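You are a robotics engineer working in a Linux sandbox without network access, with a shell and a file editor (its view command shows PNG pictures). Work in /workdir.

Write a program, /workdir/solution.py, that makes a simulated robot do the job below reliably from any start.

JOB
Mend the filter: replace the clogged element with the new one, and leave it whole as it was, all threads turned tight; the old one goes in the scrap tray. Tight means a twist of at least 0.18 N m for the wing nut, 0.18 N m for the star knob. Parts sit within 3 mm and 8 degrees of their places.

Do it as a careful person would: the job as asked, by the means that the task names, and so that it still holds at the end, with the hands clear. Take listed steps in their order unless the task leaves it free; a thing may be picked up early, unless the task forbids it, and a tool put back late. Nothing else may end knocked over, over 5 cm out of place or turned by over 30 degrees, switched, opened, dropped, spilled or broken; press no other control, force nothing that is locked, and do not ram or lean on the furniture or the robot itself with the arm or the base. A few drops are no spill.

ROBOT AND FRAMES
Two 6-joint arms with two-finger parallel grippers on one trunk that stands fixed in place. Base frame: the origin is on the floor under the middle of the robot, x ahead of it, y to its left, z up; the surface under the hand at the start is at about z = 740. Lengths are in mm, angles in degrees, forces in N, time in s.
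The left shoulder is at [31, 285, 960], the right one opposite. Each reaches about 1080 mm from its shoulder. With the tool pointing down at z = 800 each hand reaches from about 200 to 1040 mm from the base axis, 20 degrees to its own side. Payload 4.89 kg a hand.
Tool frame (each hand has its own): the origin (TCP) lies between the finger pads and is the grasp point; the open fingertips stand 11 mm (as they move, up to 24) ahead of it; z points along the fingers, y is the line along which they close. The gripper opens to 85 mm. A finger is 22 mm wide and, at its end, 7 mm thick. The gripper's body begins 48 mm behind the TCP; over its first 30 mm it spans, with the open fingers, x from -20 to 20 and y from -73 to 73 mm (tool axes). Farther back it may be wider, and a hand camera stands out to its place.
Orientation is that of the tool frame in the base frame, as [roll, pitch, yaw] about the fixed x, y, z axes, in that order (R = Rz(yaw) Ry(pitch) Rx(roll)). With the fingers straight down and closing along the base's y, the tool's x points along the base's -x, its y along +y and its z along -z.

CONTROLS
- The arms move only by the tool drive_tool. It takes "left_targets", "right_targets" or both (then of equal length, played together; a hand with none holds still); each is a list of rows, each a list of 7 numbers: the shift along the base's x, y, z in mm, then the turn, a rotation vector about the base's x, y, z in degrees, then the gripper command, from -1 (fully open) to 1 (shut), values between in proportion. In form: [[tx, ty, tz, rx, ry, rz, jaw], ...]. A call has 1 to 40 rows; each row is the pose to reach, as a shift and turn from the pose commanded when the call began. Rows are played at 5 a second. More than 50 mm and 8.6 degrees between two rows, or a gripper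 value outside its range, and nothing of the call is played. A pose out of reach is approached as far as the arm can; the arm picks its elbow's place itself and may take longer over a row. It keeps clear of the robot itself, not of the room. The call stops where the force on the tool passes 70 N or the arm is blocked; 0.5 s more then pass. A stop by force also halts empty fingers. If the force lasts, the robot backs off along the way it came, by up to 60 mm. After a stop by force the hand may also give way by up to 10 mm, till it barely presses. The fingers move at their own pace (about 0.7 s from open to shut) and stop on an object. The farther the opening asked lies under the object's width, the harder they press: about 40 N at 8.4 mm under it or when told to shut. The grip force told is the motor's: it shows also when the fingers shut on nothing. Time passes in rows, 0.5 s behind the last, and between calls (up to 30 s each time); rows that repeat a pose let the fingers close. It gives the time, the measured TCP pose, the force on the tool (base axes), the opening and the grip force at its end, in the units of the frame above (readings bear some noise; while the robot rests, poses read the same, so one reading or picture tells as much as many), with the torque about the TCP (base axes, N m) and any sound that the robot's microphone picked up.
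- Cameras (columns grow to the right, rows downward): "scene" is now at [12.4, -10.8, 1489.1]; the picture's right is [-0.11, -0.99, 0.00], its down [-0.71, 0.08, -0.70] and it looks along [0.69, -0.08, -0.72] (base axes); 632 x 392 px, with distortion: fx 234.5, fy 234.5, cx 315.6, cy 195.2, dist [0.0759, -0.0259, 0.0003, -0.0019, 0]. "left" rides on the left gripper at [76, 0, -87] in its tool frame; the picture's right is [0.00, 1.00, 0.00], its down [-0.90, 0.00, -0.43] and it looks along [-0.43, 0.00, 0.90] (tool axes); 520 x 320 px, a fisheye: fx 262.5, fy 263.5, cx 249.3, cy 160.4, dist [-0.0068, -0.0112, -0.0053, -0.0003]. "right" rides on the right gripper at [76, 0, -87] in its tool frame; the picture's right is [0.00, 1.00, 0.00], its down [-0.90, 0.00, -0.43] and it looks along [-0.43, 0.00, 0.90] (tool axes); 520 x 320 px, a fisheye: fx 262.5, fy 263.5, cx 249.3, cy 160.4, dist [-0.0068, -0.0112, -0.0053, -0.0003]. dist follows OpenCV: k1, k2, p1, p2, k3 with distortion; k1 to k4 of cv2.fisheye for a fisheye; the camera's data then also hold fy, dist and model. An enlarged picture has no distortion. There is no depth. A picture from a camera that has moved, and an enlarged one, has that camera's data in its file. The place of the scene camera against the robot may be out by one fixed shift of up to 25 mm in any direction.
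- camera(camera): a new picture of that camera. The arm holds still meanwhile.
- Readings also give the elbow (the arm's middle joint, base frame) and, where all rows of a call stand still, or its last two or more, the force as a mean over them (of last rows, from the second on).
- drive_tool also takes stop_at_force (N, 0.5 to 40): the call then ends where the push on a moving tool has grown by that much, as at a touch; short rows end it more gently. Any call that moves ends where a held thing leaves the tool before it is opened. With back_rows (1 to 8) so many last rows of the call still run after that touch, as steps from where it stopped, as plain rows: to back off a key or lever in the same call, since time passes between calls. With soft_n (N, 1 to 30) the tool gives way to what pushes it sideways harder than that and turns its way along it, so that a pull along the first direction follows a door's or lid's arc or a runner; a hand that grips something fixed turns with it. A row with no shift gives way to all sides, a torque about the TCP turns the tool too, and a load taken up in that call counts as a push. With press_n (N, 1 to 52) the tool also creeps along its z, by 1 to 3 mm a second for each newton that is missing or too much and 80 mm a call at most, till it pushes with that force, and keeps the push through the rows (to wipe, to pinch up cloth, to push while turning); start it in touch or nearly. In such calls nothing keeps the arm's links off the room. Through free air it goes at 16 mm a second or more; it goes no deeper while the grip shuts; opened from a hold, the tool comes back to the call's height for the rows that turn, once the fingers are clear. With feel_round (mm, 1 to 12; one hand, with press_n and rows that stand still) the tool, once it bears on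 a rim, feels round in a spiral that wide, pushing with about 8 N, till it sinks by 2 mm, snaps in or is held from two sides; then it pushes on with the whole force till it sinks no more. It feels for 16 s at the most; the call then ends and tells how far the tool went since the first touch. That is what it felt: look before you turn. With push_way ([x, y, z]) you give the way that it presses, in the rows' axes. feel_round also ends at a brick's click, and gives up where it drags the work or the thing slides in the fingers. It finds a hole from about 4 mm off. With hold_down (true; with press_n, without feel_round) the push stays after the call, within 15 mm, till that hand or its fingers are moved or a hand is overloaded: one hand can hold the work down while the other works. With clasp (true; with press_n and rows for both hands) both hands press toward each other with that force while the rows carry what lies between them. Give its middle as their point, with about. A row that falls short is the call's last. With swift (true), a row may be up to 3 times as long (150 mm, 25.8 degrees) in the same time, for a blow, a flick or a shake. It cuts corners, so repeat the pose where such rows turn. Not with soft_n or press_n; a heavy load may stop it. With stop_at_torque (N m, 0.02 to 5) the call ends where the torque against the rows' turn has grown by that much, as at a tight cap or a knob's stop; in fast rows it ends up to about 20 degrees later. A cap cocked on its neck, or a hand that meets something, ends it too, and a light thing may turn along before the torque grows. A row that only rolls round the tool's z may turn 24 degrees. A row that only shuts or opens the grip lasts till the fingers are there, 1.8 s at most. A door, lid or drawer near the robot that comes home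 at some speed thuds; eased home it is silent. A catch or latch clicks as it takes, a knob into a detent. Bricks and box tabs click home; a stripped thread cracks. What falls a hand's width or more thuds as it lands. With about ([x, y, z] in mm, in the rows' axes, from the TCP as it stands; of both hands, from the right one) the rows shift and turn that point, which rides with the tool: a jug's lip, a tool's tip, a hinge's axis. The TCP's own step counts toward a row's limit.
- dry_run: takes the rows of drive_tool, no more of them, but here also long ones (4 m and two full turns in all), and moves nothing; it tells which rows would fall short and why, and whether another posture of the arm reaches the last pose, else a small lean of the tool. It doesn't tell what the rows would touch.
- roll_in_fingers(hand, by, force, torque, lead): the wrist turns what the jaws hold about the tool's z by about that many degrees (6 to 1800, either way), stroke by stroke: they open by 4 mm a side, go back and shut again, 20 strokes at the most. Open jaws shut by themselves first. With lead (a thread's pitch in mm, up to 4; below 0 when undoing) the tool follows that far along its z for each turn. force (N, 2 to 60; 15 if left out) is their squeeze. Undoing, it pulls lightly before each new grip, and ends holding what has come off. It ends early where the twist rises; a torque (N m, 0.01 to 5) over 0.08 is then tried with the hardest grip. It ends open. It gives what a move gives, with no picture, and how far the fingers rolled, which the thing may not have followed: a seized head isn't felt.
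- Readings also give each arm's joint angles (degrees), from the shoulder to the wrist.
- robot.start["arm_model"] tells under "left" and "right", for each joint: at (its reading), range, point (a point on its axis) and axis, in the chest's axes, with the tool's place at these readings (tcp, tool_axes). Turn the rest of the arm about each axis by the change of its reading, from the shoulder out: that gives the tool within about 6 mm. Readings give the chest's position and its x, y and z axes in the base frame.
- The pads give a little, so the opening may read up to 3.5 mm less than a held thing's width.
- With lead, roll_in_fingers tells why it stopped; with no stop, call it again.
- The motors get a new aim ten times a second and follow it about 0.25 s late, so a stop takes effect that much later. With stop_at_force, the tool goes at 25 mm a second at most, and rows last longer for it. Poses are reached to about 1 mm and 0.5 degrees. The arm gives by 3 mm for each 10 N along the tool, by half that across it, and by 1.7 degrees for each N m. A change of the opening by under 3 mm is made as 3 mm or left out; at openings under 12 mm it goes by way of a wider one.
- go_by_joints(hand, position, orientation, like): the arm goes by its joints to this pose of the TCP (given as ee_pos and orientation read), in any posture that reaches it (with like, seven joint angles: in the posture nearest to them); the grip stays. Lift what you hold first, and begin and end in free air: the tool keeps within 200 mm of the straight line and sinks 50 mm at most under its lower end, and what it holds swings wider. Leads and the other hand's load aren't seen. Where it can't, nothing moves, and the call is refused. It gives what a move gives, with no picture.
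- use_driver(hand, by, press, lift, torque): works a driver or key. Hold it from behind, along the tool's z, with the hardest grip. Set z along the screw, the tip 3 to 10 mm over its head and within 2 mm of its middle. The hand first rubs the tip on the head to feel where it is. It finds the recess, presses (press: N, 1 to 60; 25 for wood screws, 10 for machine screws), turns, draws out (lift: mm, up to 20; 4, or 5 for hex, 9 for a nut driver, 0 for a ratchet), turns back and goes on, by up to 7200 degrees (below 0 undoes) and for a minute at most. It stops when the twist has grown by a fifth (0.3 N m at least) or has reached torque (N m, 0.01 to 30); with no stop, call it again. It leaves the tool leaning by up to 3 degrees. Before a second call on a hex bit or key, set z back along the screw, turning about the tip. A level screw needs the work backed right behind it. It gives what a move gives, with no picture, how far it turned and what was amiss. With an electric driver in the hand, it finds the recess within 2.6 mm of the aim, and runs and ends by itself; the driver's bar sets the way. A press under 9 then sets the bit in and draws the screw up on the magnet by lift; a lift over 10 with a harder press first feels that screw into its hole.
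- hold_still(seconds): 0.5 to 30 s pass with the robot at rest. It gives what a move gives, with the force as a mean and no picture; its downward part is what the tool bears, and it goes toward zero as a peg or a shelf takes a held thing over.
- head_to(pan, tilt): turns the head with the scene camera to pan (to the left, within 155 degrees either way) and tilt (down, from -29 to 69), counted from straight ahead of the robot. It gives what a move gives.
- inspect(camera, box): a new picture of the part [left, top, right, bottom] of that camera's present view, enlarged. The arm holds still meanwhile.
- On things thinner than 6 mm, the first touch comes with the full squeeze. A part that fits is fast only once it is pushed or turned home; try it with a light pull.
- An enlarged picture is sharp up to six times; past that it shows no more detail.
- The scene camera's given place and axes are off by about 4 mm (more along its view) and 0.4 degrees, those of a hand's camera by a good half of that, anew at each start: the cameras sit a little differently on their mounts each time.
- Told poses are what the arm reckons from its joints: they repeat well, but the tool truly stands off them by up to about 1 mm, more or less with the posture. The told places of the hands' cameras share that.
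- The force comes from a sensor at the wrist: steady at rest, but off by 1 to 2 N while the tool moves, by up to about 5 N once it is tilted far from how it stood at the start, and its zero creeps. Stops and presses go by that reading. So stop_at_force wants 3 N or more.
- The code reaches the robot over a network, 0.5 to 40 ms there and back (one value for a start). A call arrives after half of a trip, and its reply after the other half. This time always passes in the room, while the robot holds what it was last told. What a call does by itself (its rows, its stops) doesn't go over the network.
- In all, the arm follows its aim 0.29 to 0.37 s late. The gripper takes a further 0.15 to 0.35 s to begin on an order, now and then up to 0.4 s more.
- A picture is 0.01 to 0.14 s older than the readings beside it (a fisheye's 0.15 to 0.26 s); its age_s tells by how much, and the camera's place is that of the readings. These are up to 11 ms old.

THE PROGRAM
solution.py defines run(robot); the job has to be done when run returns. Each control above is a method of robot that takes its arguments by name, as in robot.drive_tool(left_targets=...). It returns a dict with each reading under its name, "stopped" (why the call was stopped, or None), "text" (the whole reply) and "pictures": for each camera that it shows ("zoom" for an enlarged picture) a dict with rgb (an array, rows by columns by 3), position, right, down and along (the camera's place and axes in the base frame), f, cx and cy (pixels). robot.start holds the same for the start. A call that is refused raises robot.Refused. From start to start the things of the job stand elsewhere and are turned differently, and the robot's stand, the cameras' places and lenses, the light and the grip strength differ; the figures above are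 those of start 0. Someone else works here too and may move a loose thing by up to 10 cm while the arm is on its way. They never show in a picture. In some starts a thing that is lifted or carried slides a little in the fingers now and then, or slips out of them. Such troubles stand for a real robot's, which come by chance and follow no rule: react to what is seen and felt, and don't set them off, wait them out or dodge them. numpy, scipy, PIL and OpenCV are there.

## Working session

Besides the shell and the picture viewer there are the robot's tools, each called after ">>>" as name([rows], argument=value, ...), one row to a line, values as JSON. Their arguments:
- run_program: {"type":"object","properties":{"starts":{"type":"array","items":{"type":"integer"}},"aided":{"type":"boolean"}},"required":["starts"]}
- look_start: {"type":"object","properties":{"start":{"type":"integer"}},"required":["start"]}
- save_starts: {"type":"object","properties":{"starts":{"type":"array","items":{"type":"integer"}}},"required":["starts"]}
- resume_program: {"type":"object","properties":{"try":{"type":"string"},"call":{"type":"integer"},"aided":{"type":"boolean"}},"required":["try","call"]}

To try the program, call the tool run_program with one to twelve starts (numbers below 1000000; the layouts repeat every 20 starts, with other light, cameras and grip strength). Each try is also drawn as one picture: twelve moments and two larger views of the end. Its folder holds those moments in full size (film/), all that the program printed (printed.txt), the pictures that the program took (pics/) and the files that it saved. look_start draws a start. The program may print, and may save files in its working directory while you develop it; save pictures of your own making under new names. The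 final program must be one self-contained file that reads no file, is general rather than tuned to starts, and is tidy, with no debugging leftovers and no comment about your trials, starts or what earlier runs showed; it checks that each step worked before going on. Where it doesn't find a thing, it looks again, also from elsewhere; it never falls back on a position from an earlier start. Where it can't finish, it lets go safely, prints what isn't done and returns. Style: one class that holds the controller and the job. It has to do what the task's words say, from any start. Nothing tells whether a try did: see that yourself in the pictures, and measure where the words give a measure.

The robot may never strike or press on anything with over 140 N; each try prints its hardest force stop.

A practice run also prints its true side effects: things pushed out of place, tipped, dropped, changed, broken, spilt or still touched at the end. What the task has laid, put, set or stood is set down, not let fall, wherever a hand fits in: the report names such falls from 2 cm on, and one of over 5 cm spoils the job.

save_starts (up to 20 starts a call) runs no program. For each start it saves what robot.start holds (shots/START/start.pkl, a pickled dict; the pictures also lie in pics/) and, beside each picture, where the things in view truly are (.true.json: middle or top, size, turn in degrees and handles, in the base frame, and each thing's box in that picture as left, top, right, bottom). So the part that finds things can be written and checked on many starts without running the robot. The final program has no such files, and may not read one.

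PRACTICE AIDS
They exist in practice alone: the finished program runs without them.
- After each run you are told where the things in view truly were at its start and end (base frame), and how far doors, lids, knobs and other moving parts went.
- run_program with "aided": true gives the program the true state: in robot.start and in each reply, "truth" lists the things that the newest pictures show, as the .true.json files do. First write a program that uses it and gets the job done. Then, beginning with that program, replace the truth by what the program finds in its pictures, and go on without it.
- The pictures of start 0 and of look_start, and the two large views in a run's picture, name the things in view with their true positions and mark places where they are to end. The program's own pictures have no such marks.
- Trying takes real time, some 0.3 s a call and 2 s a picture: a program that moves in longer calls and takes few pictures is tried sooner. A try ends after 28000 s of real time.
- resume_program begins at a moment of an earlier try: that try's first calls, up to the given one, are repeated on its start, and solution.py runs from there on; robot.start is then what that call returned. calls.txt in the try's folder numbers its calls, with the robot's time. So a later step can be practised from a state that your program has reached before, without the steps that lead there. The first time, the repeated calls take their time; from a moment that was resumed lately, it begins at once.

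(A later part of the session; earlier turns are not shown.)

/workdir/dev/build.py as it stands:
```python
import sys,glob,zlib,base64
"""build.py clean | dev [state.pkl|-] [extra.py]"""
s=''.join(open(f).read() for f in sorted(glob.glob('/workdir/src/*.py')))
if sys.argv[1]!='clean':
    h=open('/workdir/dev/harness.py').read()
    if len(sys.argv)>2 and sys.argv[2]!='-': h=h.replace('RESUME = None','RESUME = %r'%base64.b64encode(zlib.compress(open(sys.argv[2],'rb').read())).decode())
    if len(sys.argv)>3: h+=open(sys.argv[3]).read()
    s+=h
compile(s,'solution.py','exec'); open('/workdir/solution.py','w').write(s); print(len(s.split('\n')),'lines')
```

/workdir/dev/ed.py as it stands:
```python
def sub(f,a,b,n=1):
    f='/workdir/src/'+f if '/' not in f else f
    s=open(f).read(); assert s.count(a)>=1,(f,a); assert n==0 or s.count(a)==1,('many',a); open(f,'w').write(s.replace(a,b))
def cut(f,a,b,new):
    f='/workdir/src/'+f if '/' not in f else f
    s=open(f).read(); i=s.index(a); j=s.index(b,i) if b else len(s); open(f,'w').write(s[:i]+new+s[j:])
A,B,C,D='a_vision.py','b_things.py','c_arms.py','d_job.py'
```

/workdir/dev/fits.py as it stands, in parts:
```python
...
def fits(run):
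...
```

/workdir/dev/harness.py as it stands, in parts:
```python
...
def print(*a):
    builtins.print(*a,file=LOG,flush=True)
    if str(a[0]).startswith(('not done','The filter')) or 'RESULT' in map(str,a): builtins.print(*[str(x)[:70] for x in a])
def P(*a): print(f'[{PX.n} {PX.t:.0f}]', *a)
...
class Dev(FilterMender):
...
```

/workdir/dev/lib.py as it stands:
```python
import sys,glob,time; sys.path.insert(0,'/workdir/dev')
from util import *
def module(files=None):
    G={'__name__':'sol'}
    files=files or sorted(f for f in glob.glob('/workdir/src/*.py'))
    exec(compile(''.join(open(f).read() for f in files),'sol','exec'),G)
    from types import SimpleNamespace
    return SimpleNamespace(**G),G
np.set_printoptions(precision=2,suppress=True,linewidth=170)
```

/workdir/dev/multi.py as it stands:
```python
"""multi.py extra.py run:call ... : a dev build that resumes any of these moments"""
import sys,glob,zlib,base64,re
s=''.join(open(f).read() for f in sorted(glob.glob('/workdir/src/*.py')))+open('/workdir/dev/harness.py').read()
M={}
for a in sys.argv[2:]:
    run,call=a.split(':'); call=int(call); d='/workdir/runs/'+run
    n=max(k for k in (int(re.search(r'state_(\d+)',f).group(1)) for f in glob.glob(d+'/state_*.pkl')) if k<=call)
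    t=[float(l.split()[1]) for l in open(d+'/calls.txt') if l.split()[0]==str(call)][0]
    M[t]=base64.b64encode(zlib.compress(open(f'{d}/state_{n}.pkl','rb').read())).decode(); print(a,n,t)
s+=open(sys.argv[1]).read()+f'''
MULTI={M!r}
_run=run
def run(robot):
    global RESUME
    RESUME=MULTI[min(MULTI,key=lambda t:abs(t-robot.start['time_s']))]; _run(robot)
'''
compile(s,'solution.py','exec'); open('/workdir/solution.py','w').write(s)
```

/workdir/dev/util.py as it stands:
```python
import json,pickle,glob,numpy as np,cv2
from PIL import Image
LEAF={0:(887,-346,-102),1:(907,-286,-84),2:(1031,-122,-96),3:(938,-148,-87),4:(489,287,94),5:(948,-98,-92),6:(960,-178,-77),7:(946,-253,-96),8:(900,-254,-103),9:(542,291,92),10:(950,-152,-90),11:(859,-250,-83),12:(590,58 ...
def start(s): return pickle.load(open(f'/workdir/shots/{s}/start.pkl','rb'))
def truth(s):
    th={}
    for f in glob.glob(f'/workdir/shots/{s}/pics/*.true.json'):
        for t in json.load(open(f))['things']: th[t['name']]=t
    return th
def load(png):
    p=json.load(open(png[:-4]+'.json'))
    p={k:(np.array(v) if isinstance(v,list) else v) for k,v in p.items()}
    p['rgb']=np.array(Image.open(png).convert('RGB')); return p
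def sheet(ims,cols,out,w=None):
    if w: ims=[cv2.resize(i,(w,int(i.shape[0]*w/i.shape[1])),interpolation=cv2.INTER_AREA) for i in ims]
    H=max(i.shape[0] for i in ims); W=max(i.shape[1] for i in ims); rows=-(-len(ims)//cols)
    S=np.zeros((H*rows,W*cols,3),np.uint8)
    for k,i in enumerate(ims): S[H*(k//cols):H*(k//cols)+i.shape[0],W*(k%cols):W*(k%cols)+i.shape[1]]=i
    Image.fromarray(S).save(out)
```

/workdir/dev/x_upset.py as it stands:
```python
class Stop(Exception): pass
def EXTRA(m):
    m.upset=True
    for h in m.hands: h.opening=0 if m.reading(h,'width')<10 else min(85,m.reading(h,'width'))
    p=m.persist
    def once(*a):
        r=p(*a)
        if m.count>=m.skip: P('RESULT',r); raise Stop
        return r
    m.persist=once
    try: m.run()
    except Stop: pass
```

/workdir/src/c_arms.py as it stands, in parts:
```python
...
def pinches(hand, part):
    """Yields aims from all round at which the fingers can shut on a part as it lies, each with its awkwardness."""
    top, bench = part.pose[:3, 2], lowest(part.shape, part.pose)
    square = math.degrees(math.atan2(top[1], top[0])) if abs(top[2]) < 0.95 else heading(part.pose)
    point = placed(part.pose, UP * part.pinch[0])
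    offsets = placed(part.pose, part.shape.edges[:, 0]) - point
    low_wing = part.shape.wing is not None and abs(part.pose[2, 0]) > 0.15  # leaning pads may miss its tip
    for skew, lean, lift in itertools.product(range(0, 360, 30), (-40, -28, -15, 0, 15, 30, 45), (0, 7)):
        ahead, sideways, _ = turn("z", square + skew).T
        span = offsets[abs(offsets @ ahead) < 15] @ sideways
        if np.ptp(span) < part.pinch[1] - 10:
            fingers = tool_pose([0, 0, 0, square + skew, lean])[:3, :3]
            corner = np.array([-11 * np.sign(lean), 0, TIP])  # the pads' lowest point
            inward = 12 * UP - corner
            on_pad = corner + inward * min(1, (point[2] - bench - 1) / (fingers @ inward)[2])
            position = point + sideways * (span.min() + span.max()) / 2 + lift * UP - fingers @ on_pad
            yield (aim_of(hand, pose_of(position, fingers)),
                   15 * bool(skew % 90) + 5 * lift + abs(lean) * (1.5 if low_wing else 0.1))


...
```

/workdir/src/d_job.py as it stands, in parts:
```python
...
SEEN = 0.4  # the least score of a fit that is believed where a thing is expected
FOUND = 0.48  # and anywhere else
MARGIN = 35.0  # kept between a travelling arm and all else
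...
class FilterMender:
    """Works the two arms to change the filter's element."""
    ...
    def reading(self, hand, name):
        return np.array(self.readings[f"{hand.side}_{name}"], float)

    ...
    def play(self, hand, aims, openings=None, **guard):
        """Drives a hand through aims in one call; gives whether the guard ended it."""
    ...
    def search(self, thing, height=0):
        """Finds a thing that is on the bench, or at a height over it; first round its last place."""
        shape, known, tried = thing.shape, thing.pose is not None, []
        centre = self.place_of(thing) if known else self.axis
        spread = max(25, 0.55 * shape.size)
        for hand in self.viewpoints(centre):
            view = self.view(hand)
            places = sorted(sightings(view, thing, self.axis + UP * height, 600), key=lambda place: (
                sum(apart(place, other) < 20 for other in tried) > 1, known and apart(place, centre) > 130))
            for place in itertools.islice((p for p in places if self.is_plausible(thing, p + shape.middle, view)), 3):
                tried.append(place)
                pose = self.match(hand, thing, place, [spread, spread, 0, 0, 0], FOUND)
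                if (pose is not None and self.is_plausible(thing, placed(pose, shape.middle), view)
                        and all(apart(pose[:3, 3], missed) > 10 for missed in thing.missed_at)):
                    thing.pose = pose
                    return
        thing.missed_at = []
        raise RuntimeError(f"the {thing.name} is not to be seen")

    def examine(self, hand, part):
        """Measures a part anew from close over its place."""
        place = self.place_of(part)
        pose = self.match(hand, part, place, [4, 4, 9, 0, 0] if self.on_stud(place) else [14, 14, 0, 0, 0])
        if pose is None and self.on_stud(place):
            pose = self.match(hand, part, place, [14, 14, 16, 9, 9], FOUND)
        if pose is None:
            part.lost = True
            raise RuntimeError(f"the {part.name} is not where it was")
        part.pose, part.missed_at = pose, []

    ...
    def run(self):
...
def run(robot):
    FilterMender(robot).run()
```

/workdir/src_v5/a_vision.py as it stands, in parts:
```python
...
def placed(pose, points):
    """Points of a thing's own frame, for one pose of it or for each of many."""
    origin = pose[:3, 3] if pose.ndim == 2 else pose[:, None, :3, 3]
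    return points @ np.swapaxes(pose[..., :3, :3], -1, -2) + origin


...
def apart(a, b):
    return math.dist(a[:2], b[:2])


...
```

```bash
cd /workdir; grep -v "^done\|star knob\|new element" runs/054_start27/log.txt | cut -c1-170 | head -30; echo; grep -v "^done" runs/055_start33/log.txt | cut -c1-150 | head -24; echo;  grep -v "^done" runs/056_start38/log.txt | grep "nut\|trouble\|ROOM" | cut -c1-150 | head -24
```

```text
[122 201] STEP remove hood
[132 226]   match r hood [0.2] NONE [ 670.16 -131.45  779.3 ] 
[133 226]   match r hood [0.69] [ 666.42 -121.    811.42] -1 t18 err [-0.15 -1.65 -1.65] tilt 18
trouble: the hood has fallen over
[138 226]   best pinch hood tilt 18 at [ 1.68 -8.2   0.  ] None
[138 226]   MAKE ROOM hood
trouble: there is no room to get hold of the hood
[141 226]   best pinch hood tilt 18 at [ 1.68 -8.2   0.  ] None
[141 226]   MAKE ROOM hood
trouble: there is no room to get hold of the hood
[144 226]   best pinch hood tilt 18 at [ 1.68 -8.2   0.  ] None
[144 226]   MAKE ROOM hood
trouble: there is no room to get hold of the hood
[147 226]   best pinch hood tilt 18 at [ 1.68 -8.2   0.  ] None
[147 226]   MAKE ROOM hood
trouble: there is no room to get hold of the hood
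[150 226]   best pinch hood tilt 18 at [ 1.68 -8.2   0.  ] None
[150 226]   MAKE ROOM hood
trouble: there is no room to get hold of the hood
[153 226]   best pinch hood tilt 18 at [ 1.68 -8.2   0.  ] None
[153 226]   MAKE ROOM hood
trouble: there is no room to get hold of the hood
[156 226]   best pinch hood tilt 18 at [ 1.68 -8.2   0.  ] None
[156 226]   MAKE ROOM hood
trouble: there is no room to get hold of the hood
[159 226]   best pinch hood tilt 18 at [ 1.68 -8.2   0.  ] None
[159 226]   MAKE ROOM hood
trouble: there is no room to get hold of the hood
[159 226] RESULT False
[159 226] END

[342 520] STEP install new element
[344 520]   match r star knob [0.24, 0.43] NONE [836.2  294.78 739.6 ] 
[346 520]   match l star knob [0.68, 0.68] [555.75  -8.56 739.6 ] 60 t0 err [ 2.75 -0.56 -0.4 ] tilt 0 dyaw -0
[347 520]   match r hood [0.29, 0.49] [821.49 -77.87 833.71] -171 t125 err [85.05 95.66 -5.49] tilt 0
[348 520]   match l wing nut [0.69, 0.69] [550.5  119.56 739.6 ] -21 t0 err [ 2.5  -0.44 -0.4 ] tilt 0 dyaw 0
[349 520]   match r retaining plate [0.29, 0.36] NONE [840.2  302.78 739.6 ] 
[350 520]   match r retaining plate [0.16, 0.41] NONE [824.2  274.78 739.6 ] 
[351 520]   match r retaining plate [0.11, 0.37] NONE [1008.2  -581.22  739.6 ] 
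[352 520]   match l retaining plate [0.19, 0.29] NONE [556.2   -5.22 739.6 ] 
[353 520]   match l retaining plate [0.34, 0.34] NONE [ 672.2  -145.22  739.6 ] 
[354 520]   match l retaining plate [0.71, 0.72] [ 547.3  -127.36  739.6 ] -0 t0 err [ 3.3  -0.36  0.1 ] tilt 0
[355 520]   match r clogged element [0.19, 0.44] NONE [ 916.2  -297.22  739.6 ] 
[356 520]   match r clogged element [0.1, 0.12] NONE [ 880.2  -541.22  739.6 ] 
[357 520]   match r clogged element [0.2, 0.37] NONE [ 728.2  -233.22  739.6 ] 
[358 520]   match l clogged element [0.23, 0.37] NONE [768.2  382.78 739.6 ] 
[359 520]   match l clogged element [0.68, 0.68] [801.76 379.7  739.6 ] -0 t0 err [ 4.76 -0.3  -4.4 ] tilt 0
[384 607]   match r new element [0.23, 0.24] NONE [ 712.2  -113.22  739.6 ] 
[414 638]   match r new element [0.22, 0.22] NONE [ 712.2  -109.22  739.6 ] 
trouble: the new element is not to be seen
[422 646]   match l star knob [0.67, 0.67] [555.83  -8.58 739.6 ] -0 t0 err [ 2.83 -0.58 -0.4 ] tilt 0 dyaw -0
[423 646]   match r hood [0.11, 0.24] NONE [ 944.2  -581.22  739.6 ] 
[424 646]   match r hood [0.11, 0.22] NONE [ 984.2  -381.22  739.6 ] 
[425 646]   match l hood [0.21, 0.47] NONE [648.2  -89.22 739.6 ] 
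[426 646]   match l hood [0.79, 0.52] [ 688.27 -176.54  739.6 ] -0 t0 err [ 3.27  0.46 -0.4 ] tilt 0

[378 752] STEP install wing nut
[384 752]   match l wing nut [0.25, 0.67] [813.97 286.92 746.99] -139 t90 err [ 0.43 -0.41 -0.97] tilt 90 dyaw 89
[398 800]   match l wing nut [0.19, 0.22] NONE [ 362.17 -147.76  739.1 ] 
[399 800]   match l wing nut [0.19, 0.19] NONE [ 326.17 -147.76  739.1 ] 
[400 800]   match r wing nut [0.3, 0.59] [796.57 281.32 750.6 ] -12 t90 err [-14.66 -14.8    2.59] tilt 90 dyaw 36
[405 831]   match l wing nut [0.24, 0.61] [813.66 287.39 747.35] -127 t92 err [ 0.21 -0.07 -0.96] tilt 90 dyaw -79
[405 831]   best pinch wing nut tilt 92 at [ -8.96 213.69   0.  ] ('left', array([ 823.58,  295.99,  766.13, -139.08,  -15.  ]))
[421 871]   laid wing nut tilt 15 low 1.2 [552.09  15.98 759.5  -99.02  62.  ] z 759.5 yaw -99 F [-0.1 -2.6 -0.2] Tz 0.03 w 38.9 g 41.4
[429 876]   match l wing nut [0.74, 0.74] [555.15  32.79 739.1 ] 4 t0 err [-0.85  0.79 -0.9 ] tilt 0 dyaw -0
[432 890]   match l wing nut [0.71, 0.71] [556.16  32.8  739.1 ] 4 t0 err [ 0.16  0.8  -0.9 ] tilt 0 dyaw -0
[437 909]   match r wing nut [0.68, 0.69] [553.84  30.35 739.1 ] 4 t0 err [-2.16 -1.65 -0.9 ] tilt 0 dyaw -0
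[442 927]   match r wing nut [0.6] [551.26  30.41 739.1 ] 4 t0 err [-4.74 -1.59 -0.9 ] tilt 0 dyaw -0
[444 930]   grasp r wing nut [553.84  30.35 764.8    3.56   0.  ] z 765.2 yaw 4 F [0.2 0.2 1.3] Tz 0.05 w 15.9 g 41.8
[449 936]   grip wing nut [0.31, 0.62] True moved [-3.92 -2.46  5.03] tilt 1.0 foot [775.17 -82.12 883.96] err [-0.99 -1.16 -6.04] tilt 1 dyaw 0
[456 949]   grip wing nut [0.62, 0.63] True moved [-0.   -0.19  0.03] tilt 0.4 foot [771.71 -79.55 734.  ] err [-1.25 -1.61 -6.  ] tilt 1 dyaw -0
[461 955]   match r wing nut [0.69] [770.22 -79.64 739.1 ] -0 t0 err [-2.78 -1.64 -0.9 ] tilt 0 dyaw -0
[466 964]   match l wing nut [0.69] [772.81 -78.13 739.1 ] -0 t0 err [-0.19 -0.13 -0.9 ] tilt 0 dyaw -0
[471 973]   match l wing nut [0.63] [771.72 -77.71 739.1 ] -0 t0 err [-1.28  0.29 -0.9 ] tilt 0 dyaw -0
[473 976]   grasp l wing nut [772.81 -78.13 764.8   -0.17   0.  ] z 765.0 yaw -0 F [ 0.1 -1.2  0.2] Tz 0.0 w 15.9 g 41.5
[478 986]   grip wing nut [0.64, 0.65] True moved [-0.    0.12 -0.14] tilt 0.0 foot [829.72  80.91 936.44] err [-1.28 -0.09 -0.56] tilt 0 dyaw -0
[485 996]   grip wing nut [0.47, 0.49] True moved [ 0.03 -0.23 -0.82] tilt 0.5 foot [829.29  80.3  867.36] err [-0.68  0.22  0.36] tilt 0 dyaw 0
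[490 1001]   match l wing nut [0.5] [830.01  80.26 866.67] -2 t0 err [ 0.01  0.26 -0.33] tilt 0 dyaw 0
[493 1004]   match l wing nut [0.53] [830.    80.08 866.7 ] -2 t0 err [-0.    0.08 -0.3 ] tilt 0 dyaw 0
[499 1011]   grasp l wing nut [830.    80.08 892.4   -1.82   0.  ] z 892.6 yaw -2 F [-0.7  0.7  1. ] Tz -0.01 w 15.9 g 41.4
```

```bash
cd /workdir; cat > /tmp/v.py <<'EOF'
import sys,os,re; sys.path.insert(0,'/workdir/dev')
from lib import *
S,G=module()
N={'HOOD':['filter hood'],'ELEMENT':['new element','clogged element'],'KNOB':['star knob'],'NUT':['wing nut'],'PLATE':['retaining plate'],'TRAY':['scrap']}
R={}
for d in sorted(glob.glob('/workdir/runs/04[4-9]*_*')+glob.glob('/workdir/runs/05*_*')):
    try: F=pickle.load(open(d+'/fits.pkl','rb'))
    except Exception: continue
    best={}
    for f in F:
        if f['shape'] in N and f['spread'][0]>=25 and (f['call'] not in best or f['score']>best[f['call']]['score']): best[f['call']]=f
    for f in best.values():
        mid=S.placed(f['pose'],G[f['shape']].middle); ok=False
        for n in N[f['shape']]:
            t=f['truth'].get(n)
            if t and S.apart(mid,t.get('centre',t.get('top')))<30: ok=True
        if f['score']>0.44: R.setdefault((f['shape'],ok),[]).append(f['score'])
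for k in sorted(R): print(k,len(R[k]),np.histogram(R[k],[.44,.48,.52,.56,.6,.64,1])[0])
EOF
python3 /tmp/v.py
```

```text
('ELEMENT', False) 11 [7 2 1 0 1 0]
('ELEMENT', True) 198 [  0   0   0   1  11 186]
('HOOD', False) 53 [32  9  4  5  3  0]
('HOOD', True) 171 [  0   0   1   9  14 147]
('KNOB', True) 144 [  1   0   0   2   9 132]
('NUT', True) 102 [ 0  0  4  9  9 80]
('PLATE', True) 43 [ 0  0  0  0  0 43]
('TRAY', True) 117 [ 0  0  2  4 13 98]
```

```bash
cd /workdir; cat > /tmp/e.py <<'EOF'
import sys; sys.path.insert(0,'/workdir/dev')
from ed import *
sub(D,'FOUND = 0.48  # and anywhere else','FOUND = 0.55  # and anywhere else, at first')
sub(D,'[spread, spread, 0, 0, 0], FOUND)','[spread, spread, 0, 0, 0], FOUND - 0.015 * self.attempt)')
sub(D,'[14, 14, 16, 9, 9], FOUND)','[14, 14, 16, 9, 9], FOUND - 0.01 * self.attempt)')
sub(C,'span = offsets[abs(offsets @ ahead) < 15] @ sideways','span = offsets[(abs(offsets @ ahead) < 15) & (offsets[:, 2] > -20)] @ sideways')
EOF
python3 /tmp/e.py; python3 dev/multi.py dev/x_upset.py 053_start27:138 053_start33:364
```

```text
053_start27:138 121 200.6
053_start33:364 341 519.9
```

>>> resume_program(try="053_start27", call=138, aided=true)

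```text
start 27: the program ran to its end; ended at 330 s after 67 calls; force stops 0; side effects: none; picture: runs/057_start27/film.png
truly, at the start (base frame, mm): new element middle [609.0, -360.0, 772.0], turned -112.0 degrees; filter hood middle [670.0, -130.0, 843.0], turned -90.0 degrees; star knob middle [670.0, -130.0, 919.0], turned -90.0 degrees; scrap top [750.0, 230.0, 744.0], turned -90.0 degrees
truly, at the end (base frame, mm): new element middle [609.0, -360.0, 772.0], turned -112.0 degrees; retaining plate middle [670.0, -130.0, 849.0], turned -90.0 degrees; filter hood middle [482.0, -198.0, 803.0], turned -85.0 degrees; wing nut middle [670.0, -130.0, 870.0], turned -90.0 degrees; star knob middle [516.0, -1.0, 753.0], turned -1.0 degrees; clogged element middle [670.0, -130.0, 812.0], turned -90.0 degrees; scrap top [750.0, 230.0, 744.0], turned -90.0 degrees
[188 330] RESULT True
```

```bash
cd /workdir; grep -v "^done\|star knob\|new element" runs/057_start27/log.txt | cut -c1-170 | head -30
```

```text
[122 201] STEP remove hood
[132 219]   match r hood [0.2] NONE [ 670.16 -131.45  779.3 ] 
[133 219]   match r hood [0.69] [ 666.56 -121.01  811.56] -1 t18 err [ 0.01 -1.63 -1.5 ] tilt 18
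trouble: the hood has fallen over
[138 219]   best pinch hood tilt 18 at [ 1.84 -8.18  0.  ] ('right', array([ 676.73, -158.53,  944.39,   88.53,   -0.  ]))
[152 263]   touch True -1.6 z 879.8 yaw 90 F [-0.2 -0.4 -2.2] Tz 0.02 w 33.8 g 39.4
[152 263]   laid hood tilt 5 low -1.5 [ 493.64 -196.43  879.8    90.06   17.03] z 879.8 yaw 90 F [-0.2 -0.4 -2.2] Tz 0.02 w 33.8 g 39.4
[158 268]   match r hood [0.67, 0.67] [ 492.95 -200.18  739.3 ] -0 t0 err [-0.05 -1.18 -0.7 ] tilt 0
[161 280]   match r hood [0.63, 0.65] [ 493.33 -200.98  739.3 ] -0 t0 err [ 0.33 -1.98 -0.7 ] tilt 0
[164 288]   match r hood [0.69, 0.67] [ 492.75 -200.46  739.3 ] -0 t0 err [-0.25 -1.46 -0.7 ] tilt 0
[169 303]   match r hood [0.67] [ 492.85 -200.56  739.3 ] -0 t0 err [-0.15 -1.56 -0.7 ] tilt 0
[171 306]   grasp r hood [ 492.75 -200.46  874.8     0.      0.  ] z 874.5 yaw 0 F [ 0.2  0.  -0.2] Tz 0.02 w 34.6 g 39.4
[176 311]   grip hood [0.69, 0.7] True moved [-0.   -0.48  0.23] tilt 0.4 foot [ 481.3  -199.99  888.57] err [-0.26 -1.11 -1.43] tilt 0
[182 324]   touch True -0.4 z 874.3 yaw -0 F [-0.3 -1.4 -0.4] Tz 0.02 w 34.6 g 39.5
[183 324]   grip hood [0.68, 0.69] True moved [ 0.   -0.07 -0.25] tilt 0.1 foot [ 482.55 -198.97  739.11] err [-0.45 -1.08 -0.89] tilt 0
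[188 330]   match r hood [0.68] [ 481.83 -198.95  739.3 ] -0 t0 err [-0.17 -0.95 -0.7 ] tilt 0
[188 330] RESULT True
[188 330] END
```

```bash
cd /workdir; python3 dev/build.py clean; awk 'length>120' solution.py; python3 -m pyflakes solution.py 2>&1 | head; cp solution.py sol_058.py
```

```text
1338 lines
python3.13: No module named pyflakes
```

>>> run_program(starts=[140,141,142,143,144,149,152,153,155,156,157,158])

```text
start 140: the program ran to its end; ended at 956 s after 605 calls; force stops 0; side effects: none; picture: runs/058_start140/film.png
truly, at the start (base frame, mm): new element middle [643.0, -268.0, 772.0], turned 146.0 degrees; filter hood middle [620.0, -130.0, 843.0], turned -90.0 degrees; star knob middle [620.0, -130.0, 919.0], turned -90.0 degrees; scrap top [700.0, 230.0, 744.0], turned -90.0 degrees
truly, at the end (base frame, mm): filter hood middle [620.0, -129.0, 843.0], turned -91.0 degrees; star knob middle [620.0, -130.0, 919.0], turned -17.0 degrees; clogged element middle [701.0, 231.0, 776.0], turned 180.0 degrees; scrap top [700.0, 230.0, 744.0], turned -90.0 degrees
done: find the things
done: measure the filter
done: take the star knob off
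done: take the hood off
done: take the wing nut off
done: take the retaining plate off
done: put the clogged element in the tray
done: fit the new element
done: fit the retaining plate
done: fit the wing nut
done: fit the hood
done: fit the star knob
done: see that the clogged element is still in the tray
The filter is mended.

start 141: the program ran to its end; ended at 1334 s after 705 calls; force stops 0; side effects: none; picture: runs/058_start141/film.png
truly, at the start (base frame, mm): new element middle [634.0, -236.0, 772.0], turned -144.0 degrees; filter hood middle [620.0, -80.0, 843.0], turned -90.0 degrees; star knob middle [620.0, -80.0, 919.0], turned -90.0 degrees; scrap top [700.0, 280.0, 744.0], turned -90.0 degrees
truly, at the end (base frame, mm): filter hood middle [621.0, -80.0, 843.0], turned -90.0 degrees; star knob middle [620.0, -80.0, 919.0], turned -70.0 degrees; clogged element middle [694.0, 284.0, 776.0], turned 147.0 degrees; scrap top [700.0, 280.0, 744.0], turned -90.0 degrees
done: find the things
done: measure the filter
done: take the star knob off
done: take the hood off
done: take the wing nut off
done: take the retaining plate off
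done: put the clogged element in the tray
trouble: stopped in row 12 (right hand): the held thing left the tool; the commanded pose is now the measured one
trouble: stopped in row 6 (right hand): the held thing left the tool; the commanded pose is now the measured one
trouble: the new element is not where it was
done: fit the new element
done: fit the retaining plate
done: fit the wing nut
done: fit the hood
done: fit the star knob
done: see that the clogged element is still in the tray
The filter is mended.

start 142: the program ran to its end; ended at 956 s after 593 calls; force stops 0; side effects: none; picture: runs/058_start142/film.png
truly, at the start (base frame, mm): new element middle [763.0, -249.0, 772.0], turned -66.0 degrees; filter hood middle [720.0, 70.0, 843.0], turned -90.0 degrees; star knob middle [720.0, 70.0, 919.0], turned -90.0 degrees; scrap top [800.0, 430.0, 744.0], turned -90.0 degrees
truly, at the end (base frame, mm): filter hood middle [720.0, 70.0, 843.0], turned -90.0 degrees; star knob middle [720.0, 70.0, 919.0], turned -16.0 degrees; clogged element middle [798.0, 431.0, 776.0], turned -90.0 degrees; scrap top [800.0, 430.0, 744.0], turned -90.0 degrees
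done: find the things
done: measure the filter
done: take the star knob off
done: take the hood off
done: take the wing nut off
done: take the retaining plate off
done: put the clogged element in the tray
done: fit the new element
done: fit the retaining plate
done: fit the wing nut
done: fit the hood
done: fit the star knob
done: see that the clogged element is still in the tray
The filter is mended.

start 143: the program ran to its end; ended at 1604 s after 886 calls; force stops 0; side effects: none; picture: runs/058_start143/film.png
truly, at the start (base frame, mm): new element middle [665.0, -200.0, 772.0], turned 91.0 degrees; filter hood middle [620.0, -30.0, 843.0], turned -90.0 degrees; star knob middle [620.0, -30.0, 919.0], turned -90.0 degrees; scrap top [700.0, 330.0, 744.0], turned -90.0 degrees
truly, at the end (base frame, mm): filter hood middle [619.0, -30.0, 843.0], turned 71.0 degrees; star knob middle [620.0, -30.0, 919.0], turned -72.0 degrees; clogged element middle [695.0, 331.0, 776.0], turned -90.0 degrees; scrap top [700.0, 330.0, 744.0], turned -90.0 degrees
done: find the things
done: measure the filter
done: take the star knob off
done: take the hood off
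done: take the wing nut off
done: take the retaining plate off
done: put the clogged element in the tray
done: fit the new element
done: fit the retaining plate
done: fit the wing nut
trouble: stopped in row 12 (right hand): the held thing left the tool; the commanded pose is now the measured one
trouble: stopped in row 10 (right hand): the held thing left the tool; the commanded pose is now the measured one
trouble: stopped in row 14 (right hand): the held thing left the tool; the commanded pose is now the measured one
done: fit the hood
done: fit the star knob
done: see that the clogged element is still in the tray
The filter is mended.

start 144: the program ran to its end; ended at 954 s after 592 calls; force stops 0; side effects: none; picture: runs/058_start144/film.png
truly, at the start (base frame, mm): new element middle [671.0, 304.0, 772.0], turned -136.0 degrees; filter hood middle [780.0, 30.0, 843.0], turned 90.0 degrees; star knob middle [780.0, 30.0, 919.0], turned 90.0 degrees; scrap top [700.0, -330.0, 744.0], turned 90.0 degrees; leaflet middle [489.0, 287.0, 873.0], turned 94.0 degrees
truly, at the end (base frame, mm): filter hood middle [780.0, 30.0, 843.0], turned 105.0 degrees; star knob middle [780.0, 30.0, 919.0], turned 164.0 degrees; clogged element middle [702.0, -335.0, 776.0], turned 91.0 degrees; scrap top [700.0, -330.0, 744.0], turned 90.0 degrees; leaflet middle [489.0, 287.0, 873.0], turned 94.0 degrees
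done: find the things
done: measure the filter
done: take the star knob off
done: take the hood off
done: take the wing nut off
done: take the retaining plate off
done: put the clogged element in the tray
done: fit the new element
done: fit the retaining plate
done: fit the wing nut
done: fit the hood
done: fit the star knob
done: see that the clogged element is still in the tray
The filter is mended.

start 149: the program ran to its end; ended at 932 s after 593 calls; force stops 0; side effects: none; picture: runs/058_start149/film.png
truly, at the start (base frame, mm): new element middle [818.0, 309.0, 772.0], turned 63.0 degrees; filter hood middle [780.0, 30.0, 843.0], turned 90.0 degrees; star knob middle [780.0, 30.0, 919.0], turned 90.0 degrees; scrap top [700.0, -330.0, 744.0], turned 90.0 degrees; leaflet middle [542.0, 291.0, 873.0], turned 92.0 degrees
truly, at the end (base frame, mm): filter hood middle [781.0, 30.0, 843.0], turned 120.0 degrees; star knob middle [780.0, 30.0, 919.0], turned 164.0 degrees; clogged element middle [696.0, -335.0, 776.0], turned 91.0 degrees; scrap top [700.0, -330.0, 744.0], turned 90.0 degrees; leaflet middle [542.0, 291.0, 873.0], turned 92.0 degrees
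done: find the things
done: measure the filter
done: take the star knob off
done: take the hood off
done: take the wing nut off
done: take the retaining plate off
done: put the clogged element in the tray
done: fit the new element
done: fit the retaining plate
done: fit the wing nut
done: fit the hood
done: fit the star knob
done: see that the clogged element is still in the tray
The filter is mended.

start 152: the program ran to its end; ended at 1966 s after 1148 calls; force stops 0; side effects: fl knob on the floor; picture: runs/058_start152/film.png
truly, at the start (base frame, mm): new element middle [673.0, 204.0, 772.0], turned -8.0 degrees; filter hood middle [830.0, 180.0, 843.0], turned 90.0 degrees; star knob middle [830.0, 180.0, 919.0], turned 90.0 degrees; scrap top [750.0, -180.0, 744.0], turned 90.0 degrees; leaflet middle [597.0, 500.0, 873.0], turned 90.0 degrees
truly, at the end (base frame, mm): filter hood middle [830.0, 180.0, 843.0], turned 90.0 degrees; clogged element middle [749.0, -182.0, 776.0], turned 120.0 degrees; scrap top [750.0, -180.0, 744.0], turned 90.0 degrees; leaflet middle [597.0, 500.0, 873.0], turned 90.0 degrees
done: find the things
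done: measure the filter
done: take the star knob off
done: take the hood off
done: take the wing nut off
done: take the retaining plate off
done: put the clogged element in the tray
done: fit the new element
done: fit the retaining plate
done: fit the wing nut
done: fit the hood
trouble: stopped in row 6 (left hand): the held thing left the tool; the commanded pose is now the measured one
trouble: the star knob is not to be seen
trouble: the star knob is not to be seen
trouble: the star knob is not to be seen
trouble: the star knob is not to be seen
trouble: the star knob is not to be seen
trouble: the star knob is not to be seen
trouble: the star knob is not to be seen
trouble: the star knob is not to be seen
not done: fit the star knob; see that the clogged element is still in the tray

start 153: the program ran to its end; ended at 917 s after 594 calls; force stops 0; side effects: none; picture: runs/058_start153/film.png
truly, at the start (base frame, mm): new element middle [821.0, -87.0, 772.0], turned 157.0 degrees; filter hood middle [720.0, 20.0, 843.0], turned -90.0 degrees; star knob middle [720.0, 20.0, 919.0], turned -90.0 degrees; scrap top [800.0, 380.0, 744.0], turned -90.0 degrees; scrap tray middle [800.0, 380.0, 755.0], turned -90.0 degrees
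truly, at the end (base frame, mm): filter hood middle [721.0, 20.0, 843.0], turned -90.0 degrees; star knob middle [720.0, 20.0, 919.0], turned -73.0 degrees; clogged element middle [799.0, 380.0, 776.0], turned -90.0 degrees; scrap top [800.0, 380.0, 744.0], turned -90.0 degrees
done: find the things
done: measure the filter
done: take the star knob off
done: take the hood off
done: take the wing nut off
done: take the retaining plate off
done: put the clogged element in the tray
done: fit the new element
done: fit the retaining plate
done: fit the wing nut
done: fit the hood
done: fit the star knob
done: see that the clogged element is still in the tray
The filter is mended.

start 155: the program ran to its end; ended at 950 s after 605 calls; force stops 0; side effects: none; picture: runs/058_start155/film.png
truly, at the start (base frame, mm): new element middle [640.0, -257.0, 772.0], turned 60.0 degrees; filter hood middle [620.0, -130.0, 843.0], turned -90.0 degrees; star knob middle [620.0, -130.0, 919.0], turned -90.0 degrees; scrap top [700.0, 230.0, 744.0], turned -90.0 degrees; scrap tray middle [700.0, 230.0, 755.0], turned -90.0 degrees
truly, at the end (base frame, mm): filter hood middle [620.0, -130.0, 843.0], turned -90.0 degrees; star knob middle [620.0, -130.0, 919.0], turned -16.0 degrees; clogged element middle [699.0, 229.0, 776.0], turned 180.0 degrees; scrap top [700.0, 230.0, 744.0], turned -90.0 degrees
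done: find the things
done: measure the filter
done: take the star knob off
done: take the hood off
done: take the wing nut off
done: take the retaining plate off
done: put the clogged element in the tray
done: fit the new element
done: fit the retaining plate
done: fit the wing nut
done: fit the hood
done: fit the star knob
done: see that the clogged element is still in the tray
The filter is mended.

start 156: the program ran to its end; ended at 960 s after 596 calls; force stops 0; side effects: none; picture: runs/058_start156/film.png
truly, at the start (base frame, mm): new element middle [749.0, -325.0, 772.0], turned -105.0 degrees; filter hood middle [620.0, 20.0, 843.0], turned -90.0 degrees; star knob middle [620.0, 20.0, 919.0], turned -90.0 degrees; scrap top [700.0, 380.0, 744.0], turned -90.0 degrees
truly, at the end (base frame, mm): filter hood middle [621.0, 21.0, 843.0], turned -90.0 degrees; star knob middle [620.0, 20.0, 919.0], turned -80.0 degrees; clogged element middle [697.0, 380.0, 776.0], turned -90.0 degrees; scrap top [700.0, 380.0, 744.0], turned -90.0 degrees
done: find the things
done: measure the filter
done: take the star knob off
done: take the hood off
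done: take the wing nut off
done: take the retaining plate off
done: put the clogged element in the tray
done: fit the new element
done: fit the retaining plate
done: fit the wing nut
done: fit the hood
done: fit the star knob
done: see that the clogged element is still in the tray
The filter is mended.

start 157: the program ran to its end; ended at 1124 s after 681 calls; force stops 0; side effects: none; picture: runs/058_start157/film.png
truly, at the start (base frame, mm): new element middle [729.0, -375.0, 772.0], turned -63.0 degrees; filter hood middle [720.0, -80.0, 843.0], turned -90.0 degrees; star knob middle [720.0, -80.0, 919.0], turned -90.0 degrees; scrap top [800.0, 280.0, 744.0], turned -90.0 degrees
truly, at the end (base frame, mm): filter hood middle [721.0, -80.0, 843.0], turned -87.0 degrees; star knob middle [720.0, -80.0, 919.0], turned -17.0 degrees; clogged element middle [800.0, 284.0, 776.0], turned -92.0 degrees; scrap top [800.0, 280.0, 744.0], turned -90.0 degrees
done: find the things
done: measure the filter
trouble: the star knob has tipped in the fingers
done: take the star knob off
done: take the hood off
done: take the wing nut off
done: take the retaining plate off
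done: put the clogged element in the tray
done: fit the new element
done: fit the retaining plate
done: fit the wing nut
trouble: the hood is not where it was
done: fit the hood
done: fit the star knob
done: see that the clogged element is still in the tray
The filter is mended.

start 158: the program ran to its end; ended at 948 s after 605 calls; force stops 0; side effects: none; picture: runs/058_start158/film.png
truly, at the start (base frame, mm): new element middle [835.0, 291.0, 772.0], turned 57.0 degrees; filter hood middle [830.0, 80.0, 843.0], turned 90.0 degrees; star knob middle [830.0, 80.0, 919.0], turned 90.0 degrees; scrap top [750.0, -280.0, 744.0], turned 90.0 degrees; leaflet middle [567.0, 328.0, 873.0], turned 80.0 degrees
truly, at the end (base frame, mm): filter hood middle [829.0, 79.0, 843.0], turned 90.0 degrees; star knob middle [830.0, 80.0, 919.0], turned 162.0 degrees; clogged element middle [754.0, -279.0, 776.0], turned 90.0 degrees; scrap top [750.0, -280.0, 744.0], turned 90.0 degrees; leaflet middle [567.0, 328.0, 873.0], turned 80.0 degrees
done: find the things
done: measure the filter
done: take the star knob off
done: take the hood off
done: take the wing nut off
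done: take the retaining plate off
done: put the clogged element in the tray
done: fit the new element
done: fit the retaining plate
done: fit the wing nut
done: fit the hood
done: fit the star knob
done: see that the clogged element is still in the tray
The filter is mended.
```

```bash
cd /workdir; ls runs/058_start152/film; awk '{print}' runs/058_start152/calls.txt | awk '$2>735 && $2<800' | tr '\n' ';' | cut -c1-1800
```

```text
00_0s.png
01_68s.png
02_122s.png
03_203s.png
04_293s.png
05_458s.png
06_633s.png
07_930s.png
08_1093s.png
09_1361s.png
10_1601s.png
11_1966s.png
491 736.0 s drive_tool;492 736.0 s inspect;493 736.5 s dry_run;494 737.7 s drive_tool;495 737.7 s dry_run;496 744.3 s drive_tool;497 744.3 s inspect;498 744.6 s dry_run;499 746.8 s drive_tool;500 746.8 s dry_run;501 749.8 s drive_tool;502 750.0 s dry_run;503 753.2 s drive_tool;504 753.2 s inspect;505 754.4 s dry_run;506 755.6 s drive_tool;507 755.6 s dry_run;508 761.0 s drive_tool;509 761.0 s dry_run;510 766.3 s drive_tool;511 766.3 s inspect;512 767.0 s dry_run;513 768.4 s drive_tool;514 768.5 s dry_run;515 771.7 s drive_tool;516 771.7 s inspect;517 772.0 s dry_run;518 774.8 s drive_tool;519 774.8 s inspect;520 775.3 s dry_run;521 776.5 s drive_tool;522 776.5 s dry_run;523 783.1 s drive_tool;524 783.1 s inspect;525 783.6 s dry_run;526 785.6 s drive_tool;527 785.6 s dry_run;528 788.6 s drive_tool;529 788.7 s dry_run;530 790.3 s drive_tool;531 790.3 s dry_run;532 792.1 s drive_tool;533 792.1 s camera;534 792.2 s inspect;535 798.4 s inspect;
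```

View /workdir/runs/058_start152/film.png

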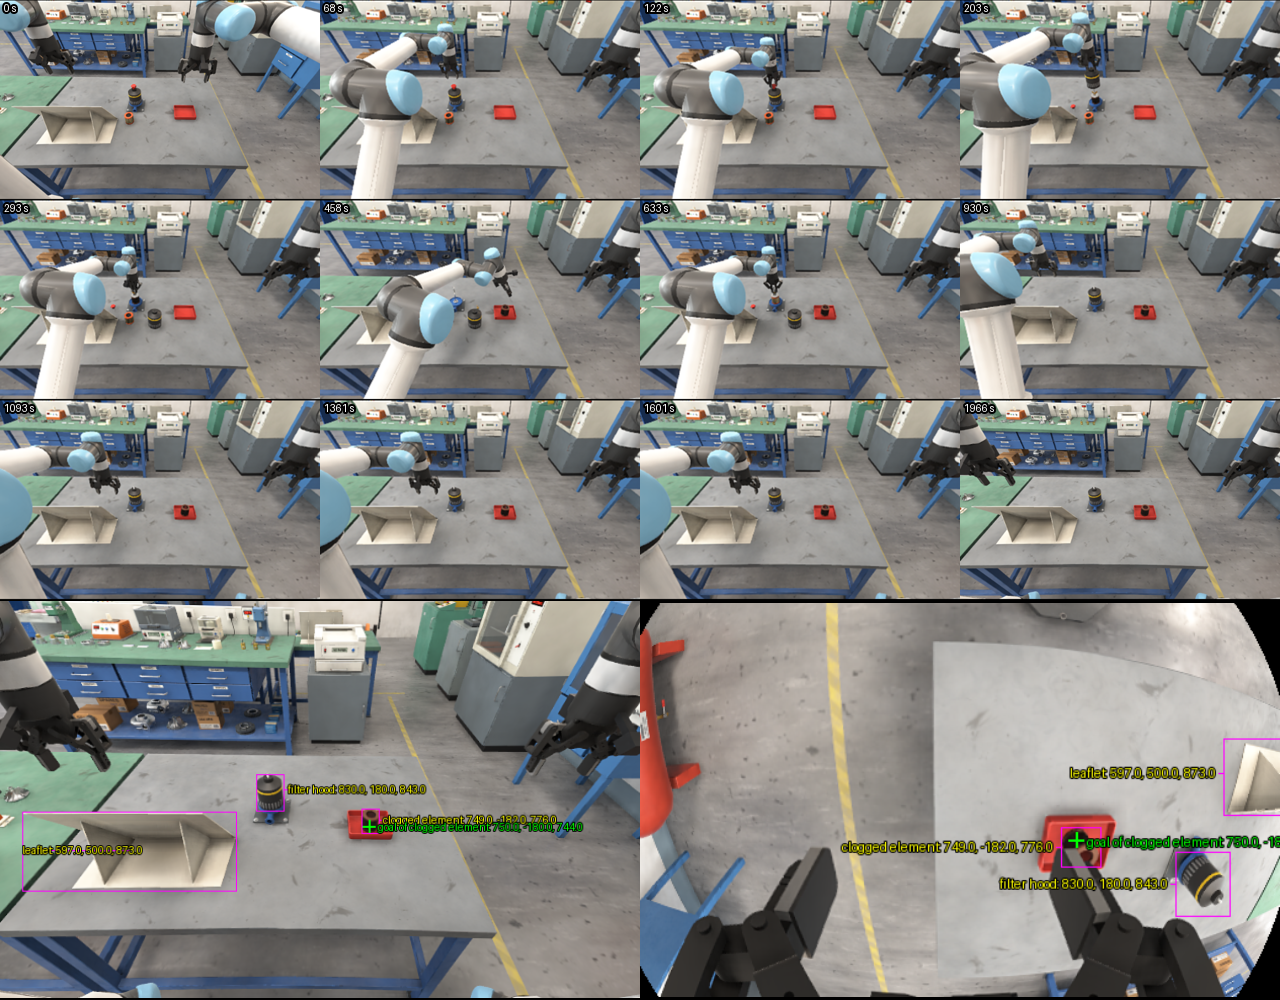

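```bash
cd /workdir; grep -l "DROP clogged" runs/*/log.txt; grep "STEP scrap" -A14 runs/053_start25/log.txt | cut -c1-150; cat > dev/x_tray.py <<'EOF'
class Stop(Exception): pass
_td=Dev.touch_down
def td(s, hand, z, beyond):
    if hand.load is s.old and not getattr(s,'dropped',0):
        s.dropped=1
        FilterMender.play(s, hand, [hand.aim]*4, [hand.width+8]*4); P('  DROP over tray'); hand.opening=0; FilterMender.play(s, hand, [hand.aim]*5)
        raise RuntimeError('injected drop')
    return _td(s, hand, z, beyond)
Dev.touch_down=td
def EXTRA(m):
    for h in m.hands: h.opening=min(85,m.reading(h,'width'))
    p=m.persist
    def once(*a):
        r=p(*a)
        if m.count>=m.skip: P('RESULT',r); p(m.withdraw); raise Stop
        return r
    m.persist=once
    try: m.run()
    except Stop: pass
EOF
for s in 25 26 30; do grep "STEP scrap" runs/053_start$s/log.txt; done
```

```text
[281 401] STEP scrap clogged element
[283 401]   match l scrap tray [0.71] [750.5  380.84 740.1 ] 90 t0 err [0.5  0.84]
[288 410]   match l clogged element [0.67] [670.74  21.31 785.06] -0 t0 err [0.74 1.31 5.06] tilt 0
[294 420]   grasp l clogged element [677.95  25.48 848.06  30.    25.  ] z 848.0 yaw 30 F [ 1.2 -2.1  0.7] Tz -0.17 w 57.6 g 42.3
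[299 427]   grip clogged element [0.58, 0.73] True moved [-0.07 -0.83  1.25] tilt 0.7 foot [750.5  379.77 889.19] err [0.14 0.62 4.19] tilt 0
[305 439]   FIRM 29.0
[307 440]   touch True +3.9 z 812.1 yaw 30 F [ 0.9 -1.7  1.1] Tz -0.15 w 57.6 g 41.8
[308 440]   grip clogged element [0.7, 0.71] True moved [ 0.08 -0.04 -0.17] tilt 0.1 foot [750.44 380.74 748.29] err [0.42 0.79 4.29] tilt 0
[313 446]   match l clogged element [0.69] [750.81 381.61 744.1 ] -0 t0 err [0.81 1.61 0.1 ] tilt 0
[315 446]   match l scrap tray [0.74] [750.48 381.06 740.1 ] 90 t0 err [0.48 1.06]
done: put the clogged element in the tray
[315 446] STEP install new element
[320 453]   match r new element [0.73] [ 628.75 -262.97  740.  ] -0 t0 err [1.75 0.03 0.  ] tilt 0
[325 462]   match r new element [0.72] [ 628.16 -263.45  740.  ] -0 t0 err [ 1.16 -0.45  0.  ] tilt 0
[327 464]   grasp r new element [ 637.08 -262.97  803.      0.     25.  ] z 803.1 yaw 0 F [1.1 0.4 0.6] Tz 0.03 w 57.6 g 42.3
[281 401] STEP scrap clogged element
[300 426] STEP scrap clogged element
[277 406] STEP scrap clogged element
```

```bash
cd /workdir; python3 dev/multi.py dev/x_tray.py 053_start25:281 053_start26:300 053_start30:277
```

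```text
053_start25:281 281 401.1
053_start26:300 300 426.0
053_start30:277 277 406.1
```

>>> resume_program(try="053_start25", call=281, aided=true)

```text
start 25: the program ran to its end; ended at 492 s after 45 calls; force stops 0; side effects: fl old was dropped, not set down; picture: runs/059_start25/film.png
truly, at the start (base frame, mm): new element middle [627.0, -263.0, 772.0], turned -169.0 degrees; filter hood middle [670.0, 20.0, 843.0], turned -90.0 degrees; star knob middle [670.0, 20.0, 919.0], turned -90.0 degrees; scrap top [750.0, 380.0, 744.0], turned -90.0 degrees
truly, at the end (base frame, mm): new element middle [627.0, -263.0, 772.0], turned -169.0 degrees; retaining plate middle [541.0, -133.0, 750.0], turned -90.0 degrees; filter hood middle [523.0, 197.0, 803.0], turned -90.0 degrees; wing nut middle [503.0, -10.0, 750.0], turned 157.0 degrees; star knob middle [700.0, -148.0, 753.0], turned -60.0 degrees; clogged element middle [736.0, 389.0, 776.0], turned -80.0 degrees; scrap top [750.0, 380.0, 744.0], turned -90.0 degrees
[322 485] RESULT True
```

```bash
cd /workdir; grep -v "^done" runs/059_start25/log.txt | cut -c1-150 | head -30
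```

```text
[282 401] STEP scrap clogged element
[284 401]   match l scrap tray [0.71] [750.18 380.68 740.1 ] 90 t0 err [0.18 0.68]
[289 411]   match l clogged element [0.67] [670.76  21.24 785.06] -0 t0 err [0.76 1.24 5.06] tilt 0
[295 422]   grasp l clogged element [677.98  25.41 848.06  30.    25.  ] z 848.1 yaw 30 F [ 0.9 -2.2  1.1] Tz -0.16 w 57.6 g 42.4
[300 429]   grip clogged element [0.62, 0.73] True moved [-0.28 -0.58  0.68] tilt 0.7 foot [750.41 379.59 888.53] err [0.09 0.4  4.53] tilt 0
[304 433]    NOTE ['heard: thud']
[304 433]   DROP over tray
trouble: injected drop
[310 437]   match l star knob [0.69, 0.7] [ 700.19 -150.72  740.1 ] 0 t0 err [ 0.19 -2.72  0.1 ] tilt 0 dyaw 0
[311 437]   match l hood [0.35, 0.48] NONE [695.18 131.18 740.1 ] 
[313 437]   match r hood [0.74, 0.56] [524.09 197.7  740.1 ] -0 t0 err [1.09 0.7  0.1 ] tilt 0
[314 437]   match r wing nut [0.62, 0.61] [504.34  -9.5  740.1 ] 158 t0 err [1.34 0.5  0.1 ] tilt 0 dyaw 1
[315 437]   match r retaining plate [0.72, 0.73] [ 543.07 -132.48  740.1 ] -0 t0 err [2.07 0.52 0.6 ] tilt 0
[316 437]   match l clogged element [0.68, 0.66] [736.23 390.63 740.1 ] -0 t0 err [ 0.23  1.63 -3.9 ] tilt 0
[317 437]   match r new element [0.72, 0.73] [ 629.13 -262.39  740.1 ] -0 t0 err [2.13 0.61 0.1 ] tilt 0
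[318 437]   match l scrap tray [0.75] [750.41 380.77 740.1 ] 90 t0 err [0.41 0.77]
[319 437]   match l clogged element [0.68, 0.62] [736.23 390.72 740.1 ] -0 t0 err [ 0.23  1.72 -3.9 ] tilt 0
[322 485]   match l clogged element [0.68, 0.6] [735.42 389.88 740.1 ] -0 t0 err [-0.58  0.88 -3.9 ] tilt 0
[322 485] RESULT True
[322 485] STEP withdraw
[326 492] END
```

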